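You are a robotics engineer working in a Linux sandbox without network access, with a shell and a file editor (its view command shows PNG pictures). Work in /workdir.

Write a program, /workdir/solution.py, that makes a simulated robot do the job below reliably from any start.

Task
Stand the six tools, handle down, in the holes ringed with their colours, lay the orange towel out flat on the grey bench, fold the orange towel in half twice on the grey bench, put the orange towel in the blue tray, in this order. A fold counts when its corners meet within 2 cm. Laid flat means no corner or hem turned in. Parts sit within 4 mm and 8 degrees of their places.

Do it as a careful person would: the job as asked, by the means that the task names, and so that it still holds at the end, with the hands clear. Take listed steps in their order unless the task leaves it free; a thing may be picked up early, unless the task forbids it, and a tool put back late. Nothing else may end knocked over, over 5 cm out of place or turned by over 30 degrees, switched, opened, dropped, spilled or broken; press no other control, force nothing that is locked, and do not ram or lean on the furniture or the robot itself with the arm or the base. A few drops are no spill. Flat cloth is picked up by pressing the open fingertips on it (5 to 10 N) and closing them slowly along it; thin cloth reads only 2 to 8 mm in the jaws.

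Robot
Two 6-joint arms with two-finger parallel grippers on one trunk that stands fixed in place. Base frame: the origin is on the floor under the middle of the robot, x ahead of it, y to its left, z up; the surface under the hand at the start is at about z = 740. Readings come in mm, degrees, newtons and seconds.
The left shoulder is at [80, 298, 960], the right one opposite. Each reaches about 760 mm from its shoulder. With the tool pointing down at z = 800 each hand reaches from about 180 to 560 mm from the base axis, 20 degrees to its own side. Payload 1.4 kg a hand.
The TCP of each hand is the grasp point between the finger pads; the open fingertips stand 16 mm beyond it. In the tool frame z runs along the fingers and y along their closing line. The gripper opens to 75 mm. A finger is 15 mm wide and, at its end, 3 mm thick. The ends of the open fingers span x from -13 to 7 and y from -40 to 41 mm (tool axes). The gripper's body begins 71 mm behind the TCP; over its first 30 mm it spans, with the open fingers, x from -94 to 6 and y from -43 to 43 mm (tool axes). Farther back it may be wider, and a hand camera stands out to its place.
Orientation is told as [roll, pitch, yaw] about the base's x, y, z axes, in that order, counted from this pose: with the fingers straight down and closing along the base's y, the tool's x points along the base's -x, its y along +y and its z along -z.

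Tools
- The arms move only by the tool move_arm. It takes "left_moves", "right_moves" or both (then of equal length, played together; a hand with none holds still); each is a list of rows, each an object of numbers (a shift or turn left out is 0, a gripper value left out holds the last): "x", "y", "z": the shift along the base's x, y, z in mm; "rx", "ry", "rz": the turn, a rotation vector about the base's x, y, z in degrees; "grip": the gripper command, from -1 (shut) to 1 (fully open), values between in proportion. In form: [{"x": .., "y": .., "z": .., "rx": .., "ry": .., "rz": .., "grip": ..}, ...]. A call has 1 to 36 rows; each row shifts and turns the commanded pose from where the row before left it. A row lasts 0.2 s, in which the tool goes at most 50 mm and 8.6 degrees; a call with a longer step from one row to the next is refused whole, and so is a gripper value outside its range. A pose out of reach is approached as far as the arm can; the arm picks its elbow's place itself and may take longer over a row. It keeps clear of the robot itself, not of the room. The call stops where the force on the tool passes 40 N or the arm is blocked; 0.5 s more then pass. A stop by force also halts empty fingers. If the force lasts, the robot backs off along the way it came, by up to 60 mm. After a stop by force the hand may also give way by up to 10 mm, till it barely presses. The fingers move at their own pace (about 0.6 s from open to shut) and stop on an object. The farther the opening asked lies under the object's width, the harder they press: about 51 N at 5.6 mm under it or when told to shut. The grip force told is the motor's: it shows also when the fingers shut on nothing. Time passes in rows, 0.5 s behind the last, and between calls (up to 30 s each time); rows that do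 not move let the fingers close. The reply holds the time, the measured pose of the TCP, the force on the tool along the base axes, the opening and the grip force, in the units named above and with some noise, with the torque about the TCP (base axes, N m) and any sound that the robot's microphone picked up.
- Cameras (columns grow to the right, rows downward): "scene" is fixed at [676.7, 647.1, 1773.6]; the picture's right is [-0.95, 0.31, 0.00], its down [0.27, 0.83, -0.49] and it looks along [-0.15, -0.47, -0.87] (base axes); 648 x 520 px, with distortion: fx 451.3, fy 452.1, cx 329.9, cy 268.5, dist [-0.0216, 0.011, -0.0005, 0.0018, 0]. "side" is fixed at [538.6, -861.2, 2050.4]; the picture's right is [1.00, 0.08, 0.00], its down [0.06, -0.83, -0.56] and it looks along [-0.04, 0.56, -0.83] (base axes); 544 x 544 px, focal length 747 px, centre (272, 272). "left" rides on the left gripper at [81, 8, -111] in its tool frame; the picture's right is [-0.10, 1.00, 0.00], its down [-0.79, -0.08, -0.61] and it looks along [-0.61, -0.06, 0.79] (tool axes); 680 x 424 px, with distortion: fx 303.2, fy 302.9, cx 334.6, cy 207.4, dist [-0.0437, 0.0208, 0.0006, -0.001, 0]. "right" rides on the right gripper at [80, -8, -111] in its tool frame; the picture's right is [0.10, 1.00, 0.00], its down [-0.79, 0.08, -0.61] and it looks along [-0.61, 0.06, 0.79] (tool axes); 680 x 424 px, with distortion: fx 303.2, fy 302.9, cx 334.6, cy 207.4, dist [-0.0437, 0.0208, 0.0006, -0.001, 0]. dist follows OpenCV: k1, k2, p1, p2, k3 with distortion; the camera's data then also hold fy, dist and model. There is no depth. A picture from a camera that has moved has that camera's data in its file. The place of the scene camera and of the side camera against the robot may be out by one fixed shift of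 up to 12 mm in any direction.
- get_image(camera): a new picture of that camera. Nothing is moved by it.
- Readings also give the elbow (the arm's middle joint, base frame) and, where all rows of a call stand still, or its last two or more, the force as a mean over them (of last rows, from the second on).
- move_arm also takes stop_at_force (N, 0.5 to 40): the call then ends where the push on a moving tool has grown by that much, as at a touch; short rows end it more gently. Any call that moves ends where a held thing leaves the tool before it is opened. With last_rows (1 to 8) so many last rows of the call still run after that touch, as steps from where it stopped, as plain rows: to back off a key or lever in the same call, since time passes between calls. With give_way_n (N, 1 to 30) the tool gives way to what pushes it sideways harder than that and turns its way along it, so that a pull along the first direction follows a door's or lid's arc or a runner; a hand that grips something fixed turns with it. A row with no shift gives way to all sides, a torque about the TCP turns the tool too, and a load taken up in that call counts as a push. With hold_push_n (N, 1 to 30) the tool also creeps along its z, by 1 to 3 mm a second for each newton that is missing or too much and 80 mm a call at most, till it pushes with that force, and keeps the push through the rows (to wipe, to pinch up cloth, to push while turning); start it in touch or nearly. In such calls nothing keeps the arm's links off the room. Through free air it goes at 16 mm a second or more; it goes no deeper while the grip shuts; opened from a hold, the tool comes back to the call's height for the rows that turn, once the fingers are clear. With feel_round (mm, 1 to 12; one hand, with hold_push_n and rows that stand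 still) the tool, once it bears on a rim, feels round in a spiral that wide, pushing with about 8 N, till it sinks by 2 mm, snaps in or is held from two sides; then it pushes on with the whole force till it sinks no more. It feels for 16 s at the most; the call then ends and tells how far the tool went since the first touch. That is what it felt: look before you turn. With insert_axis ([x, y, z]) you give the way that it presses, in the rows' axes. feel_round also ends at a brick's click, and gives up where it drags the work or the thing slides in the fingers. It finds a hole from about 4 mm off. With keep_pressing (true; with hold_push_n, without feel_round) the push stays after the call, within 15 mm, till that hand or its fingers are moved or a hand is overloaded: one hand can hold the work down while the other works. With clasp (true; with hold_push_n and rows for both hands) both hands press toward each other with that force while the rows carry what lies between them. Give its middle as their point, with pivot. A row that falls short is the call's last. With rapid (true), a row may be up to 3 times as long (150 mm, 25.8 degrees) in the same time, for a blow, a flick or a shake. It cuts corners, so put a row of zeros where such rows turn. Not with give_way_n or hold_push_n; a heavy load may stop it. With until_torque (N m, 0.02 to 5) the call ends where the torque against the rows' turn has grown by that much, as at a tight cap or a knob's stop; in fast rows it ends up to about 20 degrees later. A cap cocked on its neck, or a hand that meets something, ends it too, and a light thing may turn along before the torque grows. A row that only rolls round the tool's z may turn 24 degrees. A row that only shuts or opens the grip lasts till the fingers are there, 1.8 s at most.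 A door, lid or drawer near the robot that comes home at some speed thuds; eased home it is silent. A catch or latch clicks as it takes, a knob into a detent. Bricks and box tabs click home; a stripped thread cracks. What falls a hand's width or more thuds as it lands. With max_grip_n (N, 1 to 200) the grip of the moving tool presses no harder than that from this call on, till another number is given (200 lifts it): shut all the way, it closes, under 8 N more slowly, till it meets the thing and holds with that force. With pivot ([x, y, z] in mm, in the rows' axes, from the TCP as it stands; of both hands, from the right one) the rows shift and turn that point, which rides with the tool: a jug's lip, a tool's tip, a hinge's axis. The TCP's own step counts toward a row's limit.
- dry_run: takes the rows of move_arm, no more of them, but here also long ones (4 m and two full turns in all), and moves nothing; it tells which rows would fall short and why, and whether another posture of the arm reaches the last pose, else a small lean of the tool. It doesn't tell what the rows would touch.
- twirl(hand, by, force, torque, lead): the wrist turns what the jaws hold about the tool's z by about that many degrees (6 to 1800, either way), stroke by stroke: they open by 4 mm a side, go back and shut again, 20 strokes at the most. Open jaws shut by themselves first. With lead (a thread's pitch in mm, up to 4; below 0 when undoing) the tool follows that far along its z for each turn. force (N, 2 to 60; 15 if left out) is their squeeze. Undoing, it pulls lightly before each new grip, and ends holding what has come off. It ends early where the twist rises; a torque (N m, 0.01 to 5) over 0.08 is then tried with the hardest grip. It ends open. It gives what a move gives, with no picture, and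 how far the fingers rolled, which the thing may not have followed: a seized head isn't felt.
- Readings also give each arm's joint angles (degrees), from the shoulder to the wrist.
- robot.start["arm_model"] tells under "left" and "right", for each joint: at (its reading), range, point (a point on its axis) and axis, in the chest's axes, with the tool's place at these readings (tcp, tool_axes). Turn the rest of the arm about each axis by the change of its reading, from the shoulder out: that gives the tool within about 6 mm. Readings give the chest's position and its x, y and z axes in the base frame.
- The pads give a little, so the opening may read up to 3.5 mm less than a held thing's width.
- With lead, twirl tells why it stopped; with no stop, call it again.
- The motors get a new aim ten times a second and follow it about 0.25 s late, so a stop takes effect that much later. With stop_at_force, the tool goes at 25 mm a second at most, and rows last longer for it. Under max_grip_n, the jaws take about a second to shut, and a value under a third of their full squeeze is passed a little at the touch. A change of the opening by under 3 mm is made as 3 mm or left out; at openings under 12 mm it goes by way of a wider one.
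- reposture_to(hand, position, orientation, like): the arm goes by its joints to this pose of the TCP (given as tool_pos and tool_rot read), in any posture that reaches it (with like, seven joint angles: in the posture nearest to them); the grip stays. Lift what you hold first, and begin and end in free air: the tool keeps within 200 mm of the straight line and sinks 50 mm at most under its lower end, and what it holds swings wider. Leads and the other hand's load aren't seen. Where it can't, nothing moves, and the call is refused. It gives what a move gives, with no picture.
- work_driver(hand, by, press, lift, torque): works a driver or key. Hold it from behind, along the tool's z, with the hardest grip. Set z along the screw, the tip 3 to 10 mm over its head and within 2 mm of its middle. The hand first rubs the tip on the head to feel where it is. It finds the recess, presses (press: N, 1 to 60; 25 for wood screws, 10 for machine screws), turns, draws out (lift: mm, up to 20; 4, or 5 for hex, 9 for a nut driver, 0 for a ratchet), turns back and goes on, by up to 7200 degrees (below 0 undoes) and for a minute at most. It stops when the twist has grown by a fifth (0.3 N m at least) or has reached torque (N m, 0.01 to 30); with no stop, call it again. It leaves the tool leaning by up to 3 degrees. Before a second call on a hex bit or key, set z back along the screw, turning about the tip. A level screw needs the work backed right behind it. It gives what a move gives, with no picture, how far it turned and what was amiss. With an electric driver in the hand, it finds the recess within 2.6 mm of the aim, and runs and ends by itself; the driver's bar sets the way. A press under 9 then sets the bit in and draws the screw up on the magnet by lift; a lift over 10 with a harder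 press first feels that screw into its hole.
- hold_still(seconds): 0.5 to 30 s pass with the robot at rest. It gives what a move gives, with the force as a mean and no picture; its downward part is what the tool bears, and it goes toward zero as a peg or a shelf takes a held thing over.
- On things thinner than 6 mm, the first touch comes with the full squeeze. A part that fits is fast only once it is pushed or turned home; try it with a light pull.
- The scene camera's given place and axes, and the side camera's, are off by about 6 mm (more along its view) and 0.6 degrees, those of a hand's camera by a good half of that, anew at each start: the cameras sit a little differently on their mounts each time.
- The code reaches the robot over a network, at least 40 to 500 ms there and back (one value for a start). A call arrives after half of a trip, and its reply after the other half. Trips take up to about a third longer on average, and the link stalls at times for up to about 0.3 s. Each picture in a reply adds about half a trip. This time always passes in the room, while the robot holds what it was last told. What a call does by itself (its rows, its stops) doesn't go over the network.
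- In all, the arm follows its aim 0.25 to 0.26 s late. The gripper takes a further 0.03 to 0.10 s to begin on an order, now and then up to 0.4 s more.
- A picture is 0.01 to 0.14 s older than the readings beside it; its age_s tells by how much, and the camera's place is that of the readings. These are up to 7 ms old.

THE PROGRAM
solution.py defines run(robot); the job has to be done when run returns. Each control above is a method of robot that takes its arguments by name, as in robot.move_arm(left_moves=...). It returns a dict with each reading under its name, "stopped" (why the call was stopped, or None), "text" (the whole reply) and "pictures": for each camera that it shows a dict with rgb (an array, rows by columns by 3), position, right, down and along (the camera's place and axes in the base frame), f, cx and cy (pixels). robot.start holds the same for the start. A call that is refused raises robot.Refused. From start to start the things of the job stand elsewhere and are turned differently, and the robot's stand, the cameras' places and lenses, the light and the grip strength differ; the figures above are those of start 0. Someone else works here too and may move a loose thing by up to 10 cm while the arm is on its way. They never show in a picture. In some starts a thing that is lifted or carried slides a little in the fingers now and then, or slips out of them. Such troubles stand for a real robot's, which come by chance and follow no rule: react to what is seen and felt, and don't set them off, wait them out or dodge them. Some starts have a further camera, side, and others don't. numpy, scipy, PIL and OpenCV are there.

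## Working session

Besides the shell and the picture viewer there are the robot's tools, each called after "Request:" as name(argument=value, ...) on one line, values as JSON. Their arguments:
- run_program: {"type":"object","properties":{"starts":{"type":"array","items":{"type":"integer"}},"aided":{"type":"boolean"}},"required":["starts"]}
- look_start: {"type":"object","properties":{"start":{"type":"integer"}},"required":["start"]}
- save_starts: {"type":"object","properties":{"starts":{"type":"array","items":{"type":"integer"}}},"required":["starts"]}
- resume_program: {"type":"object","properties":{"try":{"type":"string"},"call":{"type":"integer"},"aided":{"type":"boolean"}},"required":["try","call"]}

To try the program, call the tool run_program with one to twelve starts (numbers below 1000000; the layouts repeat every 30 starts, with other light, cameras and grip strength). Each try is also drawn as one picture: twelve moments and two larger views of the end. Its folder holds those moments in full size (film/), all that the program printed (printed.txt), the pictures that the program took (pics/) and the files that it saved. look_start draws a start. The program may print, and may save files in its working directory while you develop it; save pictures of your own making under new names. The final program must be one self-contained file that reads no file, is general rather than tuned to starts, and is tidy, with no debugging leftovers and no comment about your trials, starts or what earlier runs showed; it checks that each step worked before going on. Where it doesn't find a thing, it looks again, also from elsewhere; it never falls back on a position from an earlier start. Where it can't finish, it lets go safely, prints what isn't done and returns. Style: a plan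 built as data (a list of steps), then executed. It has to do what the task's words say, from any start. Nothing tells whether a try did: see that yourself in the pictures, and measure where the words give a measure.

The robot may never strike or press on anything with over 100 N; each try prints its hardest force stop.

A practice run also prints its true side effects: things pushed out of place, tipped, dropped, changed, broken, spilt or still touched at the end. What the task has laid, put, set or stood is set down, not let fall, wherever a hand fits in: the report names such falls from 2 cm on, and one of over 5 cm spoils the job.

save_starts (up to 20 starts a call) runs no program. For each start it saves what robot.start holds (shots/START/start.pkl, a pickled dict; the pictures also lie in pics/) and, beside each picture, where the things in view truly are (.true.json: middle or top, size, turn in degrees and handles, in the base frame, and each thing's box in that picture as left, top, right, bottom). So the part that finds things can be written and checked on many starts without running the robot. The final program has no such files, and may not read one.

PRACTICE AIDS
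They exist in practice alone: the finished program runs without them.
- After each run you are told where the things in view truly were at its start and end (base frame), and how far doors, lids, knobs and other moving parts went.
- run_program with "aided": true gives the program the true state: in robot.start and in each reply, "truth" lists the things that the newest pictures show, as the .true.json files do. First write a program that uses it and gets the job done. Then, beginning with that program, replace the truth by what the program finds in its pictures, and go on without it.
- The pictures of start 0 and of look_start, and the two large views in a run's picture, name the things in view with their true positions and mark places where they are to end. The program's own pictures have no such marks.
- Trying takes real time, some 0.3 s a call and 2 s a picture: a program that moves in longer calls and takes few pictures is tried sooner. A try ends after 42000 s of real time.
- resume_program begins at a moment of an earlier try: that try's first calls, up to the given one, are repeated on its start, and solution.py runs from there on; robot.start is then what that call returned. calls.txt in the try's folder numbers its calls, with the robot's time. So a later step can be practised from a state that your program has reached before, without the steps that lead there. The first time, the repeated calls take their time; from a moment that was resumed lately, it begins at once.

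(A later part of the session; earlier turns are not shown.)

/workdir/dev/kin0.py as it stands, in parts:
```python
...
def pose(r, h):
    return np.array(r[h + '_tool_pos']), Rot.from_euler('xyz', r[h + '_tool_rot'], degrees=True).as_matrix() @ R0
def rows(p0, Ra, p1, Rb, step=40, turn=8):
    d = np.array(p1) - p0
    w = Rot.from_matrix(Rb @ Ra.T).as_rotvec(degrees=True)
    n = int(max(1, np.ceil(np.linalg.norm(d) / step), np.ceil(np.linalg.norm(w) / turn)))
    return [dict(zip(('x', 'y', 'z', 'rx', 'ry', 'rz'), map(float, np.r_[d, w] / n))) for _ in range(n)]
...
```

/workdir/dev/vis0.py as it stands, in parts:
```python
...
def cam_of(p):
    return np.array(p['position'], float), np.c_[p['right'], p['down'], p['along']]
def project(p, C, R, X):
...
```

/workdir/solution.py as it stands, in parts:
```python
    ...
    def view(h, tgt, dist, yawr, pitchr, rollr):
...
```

View /workdir/dev/m.png

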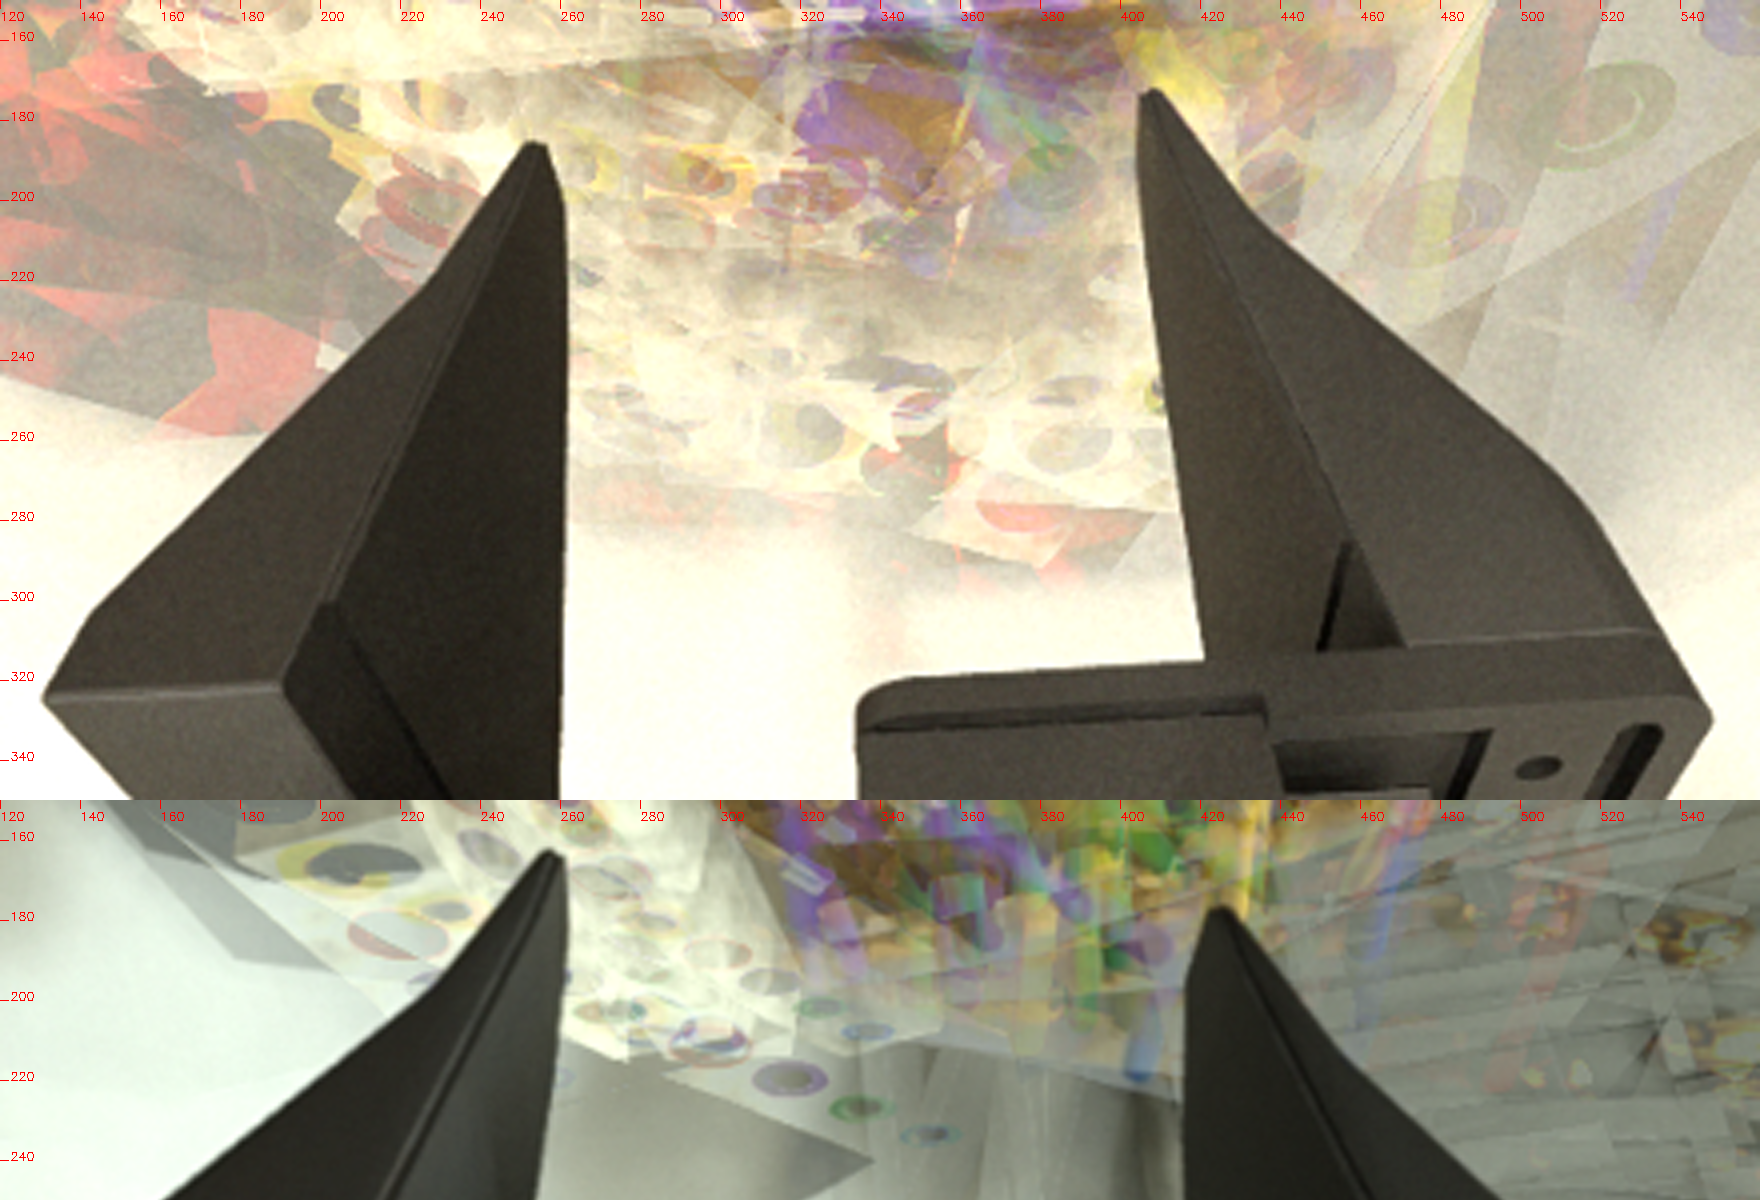

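```bash
cd /workdir; mkdir -p dev/src; cat > dev/src/10_geometry.py <<'EOF'
import cv2
import numpy as np
from scipy.ndimage import gaussian_filter1d
from scipy.optimize import least_squares
from scipy.spatial.transform import Rotation

# Lengths are in mm and angles in degrees.

BENCH = 740.0
UP = np.array([0.0, 0.0, 1.0])


class Failure(Exception):
    """A step could not be done."""


# ---------------------------------------------------------------- geometry

def unit(v):
    v = np.asarray(v, float)
    return v / (np.linalg.norm(v, axis=-1, keepdims=True) + 1e-12)


def length(v):
    return np.linalg.norm(v, axis=-1)


def turn(vector):
    return cv2.Rodrigues(np.radians(np.asarray(vector, float)))[0]


def turn_of(R):
    return Rotation.from_matrix(R).as_rotvec(degrees=True)


def rx(a):
    return turn([a, 0, 0])


def ry(a):
    return turn([0, a, 0])


def rz(a):
    return turn([0, 0, a])


def heading(v):
    return np.degrees(np.arctan2(v[1], v[0]))


def along(a):
    return np.array([np.cos(np.radians(a)), np.sin(np.radians(a)), 0.0])


def wrap(a, period=360.0):
    return (a + period / 2) % period - period / 2


def at_height(p, z):
    return np.array([p[0], p[1], z], float)


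def hand_axes(yaw, lean=0.0, roll=0.0):
    """Tool axes with the fingers down, leaning toward the heading yaw and rolled to its left."""
    return rz(yaw) @ rx(roll) @ ry(180 - lean)


def nudged(pose, x):
    """A pose shifted by x[:3] and turned about its own origin by x[3:6]."""
    return pose[0] + x[:3], turn(x[3:6]) @ pose[1]


# ---------------------------------------------------------------- arm kinematics
# Joints, counted alike on both sides: swing, shoulder, elbow, wrist pitch, wrist yaw, wrist roll.

SIDES = {'left': 1, 'right': -1}
UPPER_ARM, FOREARM, WRIST_LINK, SHOULDER_OUT, ELBOW_BEND = 264.0, 252.2, 74.0, 20.0, 13.76
WRIST_TO_TCP = np.array([43.97, 0.0, 166.3])


def arm_base(side):
    return np.array([60.0, 300.0 * side, 960.0])


def arm_chain(side, q):
    """Shoulder, elbow, wrist pitch joint, wrist centre, and the tool's axes."""
    pitch = q[1] + q[2] + q[3]
    a = np.radians([90, q[1], q[1] + q[2] - ELBOW_BEND, pitch])
    links = np.array([SHOULDER_OUT, UPPER_ARM, FOREARM, WRIST_LINK])
    points = arm_base(side) + np.outer(np.cumsum(links * np.sin(a)), along(q[0])) + np.outer(np.cumsum(links * np.cos(a)), UP)
    return points, rz(q[0]) @ ry(pitch) @ rx(q[4]) @ rz(q[5])


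def forward(side, q):
    points, R = arm_chain(side, q)
    return points[3] + R @ WRIST_TO_TCP, R


def inverse(side, p, R):
    w = p - R @ WRIST_TO_TCP - arm_base(side)
    swing = heading(w)
    M = rz(-swing) @ R
    pitch = np.degrees(np.arctan2(M[0, 2], M[2, 2])) % 360
    yaw = np.degrees(np.arcsin(np.clip(-M[1, 2], -1, 1)))
    roll = np.degrees(np.arctan2(M[1, 0], M[1, 1]))
    out = np.hypot(w[0], w[1]) - SHOULDER_OUT - WRIST_LINK * np.sin(np.radians(pitch))
    up = w[2] - WRIST_LINK * np.cos(np.radians(pitch))
    bend = np.arccos(np.clip((out ** 2 + up ** 2 - UPPER_ARM ** 2 - FOREARM ** 2) / (2 * UPPER_ARM * FOREARM), -1, 1))
    shoulder = np.degrees(np.arctan2(out, up) - np.arctan2(FOREARM * np.sin(bend), UPPER_ARM + FOREARM * np.cos(bend)))
    elbow = np.degrees(bend) + ELBOW_BEND
    return np.array([swing, shoulder, elbow, pitch - shoulder - elbow, yaw, roll])


def slack(q):
    """Degrees left to the nearest joint limit, or to a nearly stretched elbow."""
    return min(q[1] + 60, 112 - q[1], q[2] - 24, 160 - q[2], 88 - abs(q[3]), 88 - abs(q[4]), 118 - abs(q[5]))


def jacobian(side, q):
    """Shift (mm) and turn (degrees) of the tool for one degree at each joint."""
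    points, R = arm_chain(side, q)
    tcp = points[3] + R @ WRIST_TO_TCP
    across = along(q[0] + 90)
    axes = np.array([UP, across, across, across, R @ rz(-q[5])[:, 0], R[:, 2]])
    pivots = np.array([arm_base(side), *points, points[3]])
    return np.vstack([np.radians(np.cross(axes, tcp - pivots)).T, axes.T])
EOF
cat > dev/src/20_views.py <<'EOF'


# ---------------------------------------------------------------- pictures

def camera_pose(picture):
    u, _, v = np.linalg.svd(np.column_stack([picture['right'], picture['down'], picture['along']]))
    return np.array(picture['position'], float), u @ v


def sample(image, uv):
    """Image values at pixel places; whole numbers are the pixels' corners."""
    uv = np.clip(uv, -1e4, 1e4).astype(np.float32) - 0.5
    return cv2.remap(image, uv[..., 0], uv[..., 1], cv2.INTER_LINEAR)


class View:
    """A picture, with the best known pose of its camera."""

    def __init__(self, name, picture, pose):
        self.name, self.rgb, self.pose = name, picture['rgb'], pose
        self.focal = np.array([picture['f'], picture.get('fy', picture['f'])])
        self.centre = np.array([picture['cx'], picture['cy']])
        self.dist = np.array(picture.get('dist', np.zeros(5)), float)
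        self.lab = cv2.cvtColor(self.rgb.astype(np.float32) / 255, cv2.COLOR_RGB2Lab)
        self.free = np.ones(self.rgb.shape[:2], np.float32)

    def project(self, points, pose=None):
        C, R = pose or self.pose
        local = (np.asarray(points, float) - C) @ R
        depth = np.maximum(local[..., 2], 1e-3)
        x, y = local[..., 0] / depth, local[..., 1] / depth
        k1, k2, p1, p2, k3 = self.dist
        r2 = np.minimum(x * x + y * y, 4)
        s = 1 + r2 * (k1 + r2 * (k2 + r2 * k3))
        bent = np.stack([x * s + 2 * p1 * x * y + p2 * (r2 + 2 * x * x), y * s + p1 * (r2 + 2 * y * y) + 2 * p2 * x * y], -1)
        return bent * self.focal + self.centre

    def rays(self, uv):
        uv = np.asarray(uv, float)
        xy = cv2.undistortPoints(((uv - self.centre) / self.focal).reshape(-1, 1, 2), np.eye(3), self.dist).reshape(uv.shape)
        return unit(np.concatenate([xy, np.ones_like(xy[..., :1])], -1)) @ self.pose[1].T

    def on_level(self, uv, z):
        d = self.rays(uv)
        return self.pose[0] + d * (z - self.pose[0][2]) / np.minimum(d[..., 2:], -1e-3)

    def sees(self, points):
        return sample(self.free, self.project(points)[None])[0] > 0.99

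    def edges(self, points, tangents, reach, pose=None, signs=None):
        """Seeks the picture's edge across each model edge; signs give the expected Lab step along the normal."""
        uv = self.project(points, pose)
        tangent = unit(self.project(points + 0.5 * tangents, pose) - uv)
        normal = tangent[:, ::-1] * [1, -1]
        s = np.arange(-reach - 2, reach + 2.01, 0.5)
        lines = uv[:, None] + s[:, None] * normal[:, None]
        profile = sum(sample(self.lab, lines + k * tangent[:, None]) for k in (-1, 0, 1)) / 3
        slope = 2 * gaussian_filter1d(profile, 1.4, axis=1, order=1)
        strength = length(slope * [0.6, 1, 1]) if signs is None else np.einsum('nsc,nc->ns', slope, signs)
        usable = sample(self.free, lines) > 0.99
        usable[:, 3:-3] &= usable[:, :-6] & usable[:, 6:]
        peaks = (strength[:, 1:-1] >= strength[:, :-2]) & (strength[:, 1:-1] >= strength[:, 2:]) & usable[:, 1:-1]
        merit = np.where(peaks, strength[:, 1:-1] * np.exp(-0.5 * (s[1:-1] / reach) ** 2), 0)[:, 3:-3]
        i, k = np.arange(len(uv)), merit.argmax(1) + 4
        a, b, c = strength[i, k - 1], strength[i, k], strength[i, k + 1]
        shift = s[k] + 0.25 * (a - c) / np.minimum(a - 2 * b + c, -1e-6)
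        found = (merit.max(1) > 0) & (b > 1.5) & usable[:, len(s) // 2]
        return uv + shift[:, None] * normal, normal, found


class Plan:
    """A level grid of square cells on which pictures are laid out as seen from above."""

    def __init__(self, low, high, cell):
        self.low, self.cell = np.array(low[:2], float), cell
        self.shape = tuple(np.ceil((np.array(high[:2]) - self.low) / cell).astype(int) + 1)
        self.xy = self.low + cell * np.stack(np.indices(self.shape), -1)

    def lay(self, view, image, z):
        return sample(image, view.project(np.dstack([self.xy, np.full(self.shape, z)])))

    def index(self, points):
        return (np.asarray(points, float)[..., :2] - self.low) / self.cell

    def read(self, grid, points):
        ij = self.index(points)
        return sample(grid.astype(np.float32), ij[..., ::-1].reshape(-1, ij.shape[-2] if ij.ndim > 1 else 1, 2) + 0.5).reshape(ij.shape[:-1])

    def fill(self, polygon):
        grid = np.zeros(self.shape, np.uint8)
        cv2.fillPoly(grid, [np.round(self.index(polygon)[:, ::-1] * 16).astype(np.int32)], 1, shift=4)
        return grid > 0


# Hue, its tolerance, and the least saturation of each colour.
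HUES = {'red': (2, 10, 0.45), 'yellow': (47, 8, 0.62), 'green': (135, 40, 0.3), 'blue': (212, 22, 0.35),
        'purple': (275, 32, 0.28), 'orange': (20, 11, 0.5)}


def colour_mask(view, colour):
    hsv = cv2.cvtColor(cv2.GaussianBlur(view.rgb, (0, 0), 0.7).astype(np.float32) / 255, cv2.COLOR_RGB2HSV)
    hue, tolerance, saturation = HUES[colour]
    return ((abs(wrap(hsv[..., 0] - hue)) < tolerance) & (hsv[..., 1] > saturation) & (hsv[..., 2] > 0.1)) * view.free
EOF
cat > dev/a7.py <<'EOF'
import sys,pickle; sys.path.insert(0,'dev')
exec(open('dev/src/10_geometry.py').read()); exec(open('dev/src/20_views.py').read())
np.set_printoptions(precision=2, suppress=True, linewidth=200)
out=pickle.load(open('dev/fits.pkl','rb'))
def fingertips(pics):
    grey=np.percentile([p.max(2).astype(np.float32) for p in pics],80,axis=0)
    tips=[]
    for u0,u1 in ((215,305),(365,465)):
        crop=cv2.resize(grey[140:235,u0:u1],None,fx=4,fy=4,interpolation=cv2.INTER_CUBIC)
        dark=np.percentile(crop[-40:],15); light=np.percentile(crop[:120],15)
        m=(crop<dark+0.5*(light-dark)).astype(np.uint8)
        m=cv2.morphologyEx(m,cv2.MORPH_OPEN,np.ones((5,5)))
        n,lab,st,_=cv2.connectedComponentsWithStats(m)
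        k=np.bincount(lab[-8:][m[-8:]>0]).argmax()
        v,u=np.nonzero(lab==k); top=v.min()
        tips.append([u0+(u[v<top+16].mean()+.5)/4,140+top/4])
    return np.array(tips)
MO={(0,'left'):[-.3,3.3,1.2,.08,.25,-.05],(2,'left'):[6,2.6,-4.4,.1,.24,-.04],(7,'left'):[3.6,-2.7,-.2,-.25,.1,.09],(0,'right'):[-.4,-1.4,-7.6,0,-.24,.04],(2,'right'):[1.5,-2.1,2.4,.34,-.8,.11],(7,'right'):[-2.3,2.2,3.4,.6,.33,-.06]}
import kin0
for st in (0,2,7):
  for h in ('left','right'):
    D=[o for o in out if o['st']==st and o['h']==h and o['r'][h+'_gripper_width']>74]
    t=fingertips([o['p']['rgb'] for o in D]); t2=fingertips([o['p']['rgb'] for o in D[:5]])
    o=D[0]; p,R=kin0.pose(o['r'],h); C,Rc=camera_pose(o['p']); x=np.array(MO[st,h])
    v=View(h,o['p'],(R.T@(C-p)+x[:3],turn(x[3:])@R.T@Rc))
    d=v.rays(t); C=v.pose[0]
    # both tips share x and z, 78 mm apart
    s=np.linalg.lstsq(np.c_[-d[0],d[1]],[0,78,0],rcond=None)[0]
    print(st,h,t.ravel(),(t2-t).ravel(),C+s[0]*d[0],C+s[1]*d[1])
EOF
python3 dev/a7.py
```

```text
0 left [245.86 181.25 410.15 167.  ] [-0.02  0.25 -0.13  0.25] [  6.1  -37.96  12.73] [ 6.44 40.04 12.93]
0 right [257.91 155.75 412.56 170.25] [ 0.01  0.   -0.03  0.  ] [  3.89 -40.33  14.04] [ 3.39 37.66 13.76]
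2 left [253.38 185.75 408.46 172.5 ] [-0.18  0.    0.06 -0.25] [  6.91 -38.04  12.89] [ 7.29 39.96 13.12]
2 right [257.04 162.75 425.34 176.75] [0.04 0.   0.05 0.25] [  8.44 -38.56  10.22] [ 8.67 39.44 10.36]
7 left [260.44 182.75 419.36 168.75] [-0.11  0.5  -0.04  0.  ] [  4.56 -38.81  14.94] [ 4.64 39.19 14.99]
7 right [245.61 166.75 413.76 179.75] [0.14 0.   0.14 0.25] [  4.21 -41.08  11.73] [ 5.09 36.91 12.26]
```

```bash
cd /workdir; cat > dev/src/30_board.py <<'EOF'


# ---------------------------------------------------------------- the tool board
# The board's frame lies on the bench under its middle, x toward the stand, y toward the handles' ends.

BOARD_HALF, BOARD_TOP = np.array([170.0, 110.0]), 12.0
STAND_X, STAND_HALF, STAND_TOP = 136.2, np.array([27.0, 104.0]), 52.0
RING_PITCH, RING_RADIUS = 34.0, 13.1
NOTCH_X, NOTCH_Z = -149.8 + 43.0 * np.arange(6), 30.4
HANDLE_RADIUS, HANDLE_LENGTH, HANDLE_END_Y = 6.5, 108.0, 78.0
# Direction in Lab space in which each colour stands out from wood, stone and bench.
CONTRAST = {'red': (0, 1, 0), 'yellow': (0.2, 0, 1), 'green': (0, -1, 0), 'blue': (0, 0, -1), 'purple': (0, 0.6, -0.8),
            'black': (-0.6, 0, -0.8), 'wood': (0, 0, 1), 'stone': (1, 0, 0)}
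COLOURS = ('red', 'blue', 'yellow', 'green', 'purple', 'black')


def hole_place(index):
    return np.array([STAND_X, (index - 2.5) * RING_PITCH, STAND_TOP])


def board_outline(grow=0.0):
    return np.array([[-1, -1, 0], [1, -1, 0], [1, 1, 0], [-1, 1, 0]]) * np.append(BOARD_HALF + grow, 0)


class Outline:
    """Model edges: points, tangents, the direction into the thing, and its colour contrast."""

    def __init__(self):
        self.rows = []

    def line(self, a, b, count, inward, colour):
        a, b = np.asarray(a, float), np.asarray(b, float)
        for s in (np.arange(count) + 0.5) / count:
            self.rows.append([a + s * (b - a), unit(b - a), inward, CONTRAST[colour]])

    def ring(self, centre, colour):
        for a in np.arange(14) * 360 / 14:
            self.rows.append([centre + RING_RADIUS * along(a), along(a + 90), -along(a), CONTRAST[colour]])

    def handle(self, end, axis, eye, colour, count=10):
        """The two flanks of a handle and the rim at its ferrule, as seen from eye."""
        toward = eye - end - (eye - end) @ axis * axis
        near = HANDLE_RADIUS / max(length(toward), 2 * HANDLE_RADIUS)
        toward = unit(toward)
        side = np.cross(axis, toward)
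        for sign in (-1, 1):
            normal = near * toward + sign * np.sqrt(1 - near ** 2) * side
            flank = end + HANDLE_RADIUS * normal
            self.line(flank + 6 * axis, flank + (HANDLE_LENGTH - 5) * axis, count, -normal, colour)
        rim = end + HANDLE_LENGTH * axis
        for a in (-0.5, 0.0, 0.5):
            normal = np.cos(a) * toward + np.sin(a) * side
            self.rows.append([rim + HANDLE_RADIUS * normal, np.cross(axis, normal), -axis, CONTRAST[colour]])

    def arrays(self):
        return np.array(self.rows, float).transpose(1, 0, 2)


def board_edges(eye, rings, lying):
    """What a camera at eye sees of the board, its rings, and the handles in the notches."""
    out = Outline()
    (bx, by), (sx, sy) = BOARD_HALF, STAND_HALF
    if eye[0] > -bx:
        out.line((-bx, 10 - by, BOARD_TOP), (-bx, by - 10, BOARD_TOP), 14, (1, 0, 0), 'wood')
    if eye[0] < STAND_X - sx:
        out.line((STAND_X - sx, 6 - sy, BOARD_TOP), (STAND_X - sx, sy - 6, BOARD_TOP), 10, (0, 0, 1), 'stone')
    for s in (-1, 1):
        if s * eye[1] < by:
            out.line((10 - bx, s * by, BOARD_TOP), (95, s * by, BOARD_TOP), 16, (0, -s, 0), 'wood')
        if s * (eye[0] - STAND_X) < sx:
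            out.line((STAND_X + s * sx, 6 - sy, STAND_TOP), (STAND_X + s * sx, sy - 6, STAND_TOP), 14, (-s, 0, 0), 'stone')
        if s * eye[1] < sy:
            out.line((STAND_X + 3 - sx, s * sy, STAND_TOP), (STAND_X + sx - 3, s * sy, STAND_TOP), 6, (0, -s, 0), 'stone')
    for colour, index in rings.items():
        out.ring(hole_place(index) + 0.2 * UP, colour)
    for colour, (end, axis) in lying.items():
        out.handle(end, axis, eye, colour)
    return out.arrays()


def match_edges(view, pose, edges, reach, by_colour):
    """Picture places and normals of the model edges that were found, and which those are."""
    points, tangents, inward, contrast = edges
    signs = None
    if by_colour:
        uv = view.project(points, pose)
        tangent, inside = view.project(points + tangents, pose) - uv, view.project(points + inward, pose) - uv
        signs = contrast * np.sign(tangent[:, 1] * inside[:, 0] - tangent[:, 0] * inside[:, 1])[:, None]
    uv, normal, found = view.edges(points, tangents, reach, pose, signs)
    return uv[found], normal[found], found


def fit_camera(view, guess, spread, rings, lying, reaches):
    """Camera pose in the board's frame, its information matrix, and the count and share of edges that agree."""
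    x = np.zeros(6)
    for reach in reaches:
        pose = nudged(guess, x)
        edges = board_edges(pose[0], rings, lying)
        uv, normal, found = match_edges(view, pose, edges, reach, reach > 3)
        points = edges[0][found]
        noise = max(reach / 5, 0.4)

        def misfit(y):
            across = ((view.project(points, nudged(guess, y)) - uv) * normal).sum(1) / noise
            return np.concatenate([np.sign(across) * np.sqrt(np.log1p(across ** 2)), y / spread])

        solved = least_squares(misfit, x, method='lm', max_nfev=150)
        x = solved.x
    agree = int((abs(solved.fun[:-6]) < 1.15).sum())
    return nudged(guess, x), solved.jac.T @ solved.jac, agree, agree / max(view.sees_local(edges[0], nudged(guess, x)).sum(), 1)


def search_board(view):
    """Rough place and heading of the board, and a score from 0 to 1, by the row of handles and the row of rings."""
    plan = Plan((100, -250), (900, 700), 4.0)
    colours = sum(colour_mask(view, c) for c in COLOURS[:-1]).astype(np.float32)
    layers = []
    for z, blur in ((NOTCH_Z, 1.3), (STAND_TOP, 1.5)):
        laid = plan.lay(view, colours, BENCH + z)
        layers.append(cv2.GaussianBlur(laid, (0, 0), blur) - cv2.GaussianBlur(laid, (0, 0), 5))
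    marks = [np.array([[x, y, 0] for x in NOTCH_X[:-1] for y in np.linspace(-24, 72, 7)]),
             np.array([hole_place(k) for k in range(6) for _ in range(4)])]
    best = (-1, None, None)
    for yaw in range(-60, 61, 3):
        score = 0
        for layer, points in zip(layers, marks):
            kernel = np.zeros((97, 97), np.float32)
            np.add.at(kernel, tuple(np.round((points @ rz(yaw).T)[:, :2] / plan.cell + 48).astype(int).T), 1)
            score = score + cv2.filter2D(layer, -1, kernel, borderType=cv2.BORDER_CONSTANT)
        k = np.unravel_index(score.argmax(), score.shape)
        best = max(best, (score[k] / 22, plan.xy[k], yaw), key=lambda b: b[0])
    return best[1], best[2], best[0]


def read_order(view, pose, places, radius):
    """Which colour is at which of six places; the black one is where no other is."""
    masks = [colour_mask(view, c).astype(np.float32) for c in COLOURS[:-1]]
    spots = view.project(np.array([[p + d for d in radius] for p in places]), pose)
    return np.array([sample(m, spots).mean(1) for m in masks])


def find_fingertips(views):
    """The tips of the two open fingers: what stays dark through several pictures of one hand."""
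    grey = np.percentile([v.rgb[140:235].max(2).astype(np.float32) for v in views], 80, axis=0)
    tips = []
    for u0, u1 in ((215, 305), (365, 465)):
        crop = cv2.resize(grey[:, u0:u1], None, fx=4, fy=4, interpolation=cv2.INTER_CUBIC)
        dark = crop < (np.percentile(crop[-40:], 15) + np.percentile(crop[:120], 15)) / 2
        labels = cv2.connectedComponents(cv2.morphologyEx(dark.astype(np.uint8), cv2.MORPH_OPEN, np.ones((5, 5))))[1]
        v, u = np.nonzero(labels == np.bincount(labels[-8:].ravel(), minlength=2)[1:].argmax() + 1)
        if not len(v):
            return None
        tips.append([u0 + (u[v < v.min() + 16].mean() + 0.5) / 4, 140 + v.min() / 4])
    return np.array(tips)
EOF
python3 - <<'EOF'
import re
p='/workdir/dev/src/20_views.py'
s=open(p).read()
s=s.replace('''    def sees(self, points):
        return sample(self.free, self.project(points)[None])[0] > 0.99
''','''    def sees(self, points, pose=None):
        return sample(self.free, self.project(points, pose)[None])[0] > 0.99
''')
open(p,'w').write(s)
p='/workdir/dev/src/30_board.py'
s=open(p).read()
s=s.replace('sees_local','sees')
open(p,'w').write(s)
EOF
cat > dev/a8.py <<'EOF'
import sys,pickle,json,glob,time; sys.path.insert(0,'dev')
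for f in sorted(glob.glob('dev/src/[123]0*.py')): exec(open(f).read())
np.set_printoptions(precision=1, suppress=True, linewidth=200)
rings=dict(black=0,yellow=1,red=2,purple=3,green=4,blue=5)
lying={c:(np.array([x,78,NOTCH_Z]),np.array([0,-1.,0])) for c,x in zip(COLOURS,NOTCH_X)}
for i in range(20):
    s=pickle.load(open(f'shots/{i}/start.pkl','rb'))
    T={o['name']:o for f in glob.glob(f'shots/{i}/pics/*.true.json') for o in json.load(open(f))['things']}
    B=np.array(T['tool board']['centre'][:2]); yaw=T['tool board']['yaw']+90
    o=f'{i}'
    for c in ('scene','side','left'):
        if c not in s['pictures']: continue
        p=s['pictures'][c]; v=View(c,p,camera_pose(p)); t=time.time()
        xy,a,sc=search_board(v)
        RB=rz(a); g=(RB.T@(v.pose[0]-np.r_[xy,740]),RB.T@v.pose[1])
        pose,H,n,sh=fit_camera(v,g,np.array([30]*3+[4]*3),rings,lying,(10,6,4,3,2) if c=='left' else (4,3,2))
        o+=f' | {c} {xy-B} {a-yaw:.0f} s{sc:.2f} n{n} {sh:.2f}'
    print(o,round(time.time()-t,2))
EOF
python3 dev/a8.py
```

```text
0 | scene [-6. 10.] 0 s0.94 n259 0.95 | side [-10.  38.] 0 s0.72 n277 0.98 | left [-2.  2.] 3 s0.79 n272 0.94 0.23
1 | scene [-7. 11.] 0 s0.67 n251 0.89 | side [-7. -1.] 0 s0.99 n256 0.94 | left [ 5. -5.] -3 s0.87 n277 0.96 0.23
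2 | scene [ 8. -9.] 0 s0.93 n243 0.89 | side [-8.  7.] -3 s0.82 n243 0.89 | left [12.  3.] 0 s0.96 n275 0.95 0.23
3 | scene [-4. 19.] -1 s0.62 n236 0.87 | side [ 0. -1.] -1 s0.78 n256 0.94 | left [8. 3.] 5 s0.87 n272 0.98 0.23
4 | scene [-8.  7.] 0 s0.60 n244 0.85 | side [  0. -13.] 0 s0.81 n280 0.98 | left [-116.   -1.] -3 s0.36 n45 0.17 0.27
5 | scene [ 7. -7.] 0 s1.09 n256 0.94 | side [ 3. 13.] -3 s0.73 n236 0.87 | left [-9. 13.] 6 s0.59 n240 0.91 0.26
6 | scene [-18.   6.] -3 s0.78 n247 0.91 | side [  2. -10.] 0 s0.77 n270 0.96 | left [  2. -10.] 0 s0.83 n281 0.97 0.25
7 | scene [ 2. -2.] 1 s0.91 n258 0.95 | side [-6.  2.] 1 s0.64 n257 0.90 | left [18. -2.] 1 s0.73 n274 0.94 0.26
8 | scene [-15.  26.] 5 s0.75 n150 0.55 | side [ 17. -14.] -1 s0.76 n236 0.88 | left [ 5. -6.] -1 s0.85 n257 0.89 0.26
9 | scene [ 2. 26.] 1 s0.46 n241 0.90 | side [-6. -2.] 1 s0.94 n259 0.95 | left [  2. -14.] 1 s0.79 n254 0.88 0.25
10 | scene [-3. 14.] 0 s0.98 n254 0.93 | side [5. 6.] 0 s0.73 n242 0.86 | left [-7.  2.] -3 s0.68 n265 0.91 0.25
11 | scene [6. 8.] 1 s0.88 n256 0.94 | side [-2. 12.] -2 s0.86 n248 0.91 | left [ 6. -8.] 4 s0.86 n271 0.93 0.24
12 | scene [-7. -6.] -1 s0.99 n248 0.91 | side [-11.   2.] -1 s0.96 n237 0.87 | left [  5. -14.] -1 s1.01 n270 0.93 0.24
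13 | scene [-4. -5.] -2 s0.76 n238 0.88 | side [-8.  3.] 1 s0.99 n273 0.97 | left [4. 7.] 4 s0.92 n271 0.93 0.22
14 | scene [ 3. -6.] 2 s0.94 n250 0.92 | side [3. 2.] -1 s0.47 n222 0.79 | left [ 11. -14.] -1 s0.76 n274 0.94 0.22
15 | scene [-6. 10.] 0 s0.85 n246 0.90 | side [-6.  6.] 0 s0.96 n279 0.98 | left [ 2. -2.] 3 s0.78 n247 0.94 0.22
16 | scene [ 1. 15.] -1 s0.82 n262 0.93 | side [ 5. -1.] 2 s1.00 n273 0.95 | left [-3. -1.] 2 s0.80 n283 0.98 0.22
17 | scene [  7. -18.] 2 s0.99 n249 0.92 | side [-1. 10.] -1 s0.81 n229 0.84 | left [ -1. -14.] 2 s0.63 n227 0.92 0.22
18 | scene [-5. 20.] 1 s0.95 n247 0.91 | side [ 7. -4.] 1 s0.93 n261 0.96 | left [23.  0.] 4 s0.74 n275 0.95 0.23
19 | scene [22.  6.] -1 s0.84 n269 0.95 | side [ -2. -10.] 2 s0.90 n276 0.98 | left [-22.   2.] -1 s0.58 n284 0.98 0.22
```

```bash
cd /workdir; cat > dev/a9.py <<'EOF'
import sys,pickle,glob; sys.path.insert(0,'dev')
for f in sorted(glob.glob('dev/src/[123]0*.py')): exec(open(f).read())
out=pickle.load(open('dev/fits.pkl','rb'))
D=[o for o in out if o['st']==2 and o['h']=='left']
print([(o['k'],o['C'].round().tolist()) for o in D])
def rect(o,lo,hi,z,cell):
    v=View('left',o['p'],(o['C'],o['R'])); pl=Plan(lo,hi,cell)
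    im=np.ascontiguousarray(np.clip(pl.lay(v,v.rgb,z)[...,::-1]*1.4,0,255).astype(np.uint8))
    for y in range(-100,101,10):
        u=int((y-lo[1])/cell); cv2.line(im,(u,0),(u,8),(0,0,255)); cv2.putText(im,str(y),(u-8,20),0,.35,(0,255,255))
    for x in range(-170,171,10):
        u=int((x-lo[0])/cell); cv2.line(im,(0,u),(8,u),(0,0,255)); cv2.putText(im,str(x),(10,u+4),0,.35,(0,255,255))
    return im
o=min(D,key=lambda o:np.linalg.norm(o['C']-[-90,0,200]))
a=rect(o,(-170,-100),(80,100),29,.25)
b=rect(D[23],(110,-55),(160,55),52,.125)[:, :801]
o2=min(D,key=lambda o:np.linalg.norm(o['C']-[-30,200,150]))
v=View('left',o2['p'],(o2['C'],o2['R']))
X,Z=np.meshgrid(np.arange(-110,90.1,.25),np.arange(60,-5,-.25)); c=np.clip(sample(v.rgb,v.project(np.dstack([X,X*0+55,Z])))[...,::-1]*1.8,0,255).astype(np.uint8)
for z in range(0,60,10): cv2.putText(c,'-'+str(z),(0,int((60-z)*4)+4),0,.4,(0,255,255))
r=np.zeros_like(a); r[:b.shape[0]]=b; r[450:450+c.shape[0]]=c
cv2.imwrite('dev/m.png',np.hstack([a,r]))
EOF
python3 dev/a9.py
```

```text
[(0, [-213.0, -67.0, 215.0]), (1, [-98.0, -45.0, 266.0]), (2, [-178.0, 35.0, 186.0]), (3, [-237.0, -36.0, 309.0]), (4, [-85.0, 5.0, 340.0]), (5, [-166.0, -122.0, 191.0]), (6, [-243.0, -30.0, 209.0]), (7, [-82.0, 33.0, 315.0]), (8, [-169.0, -45.0, 206.0]), (9, [-55.0, -2.0, 260.0]), (10, [-48.0, -155.0, 302.0]), (11, [-20.0, -187.0, 196.0]), (12, [67.0, -56.0, 262.0]), (13, [-104.0, -204.0, 233.0]), (14, [-87.0, -135.0, 200.0]), (15, [-37.0, -219.0, 264.0]), (16, [-176.0, -157.0, 226.0]), (17, [-27.0, 156.0, 262.0]), (18, [-3.0, 261.0, 200.0]), (19, [-54.0, 100.0, 209.0]), (20, [-21.0, 125.0, 252.0]), (21, [-37.0, 89.0, 339.0]), (22, [45.0, -31.0, 194.0]), (23, [50.0, 23.0, 188.0]), (24, [48.0, 81.0, 188.0]), (25, [-260.0, 132.0, 337.0])]
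```

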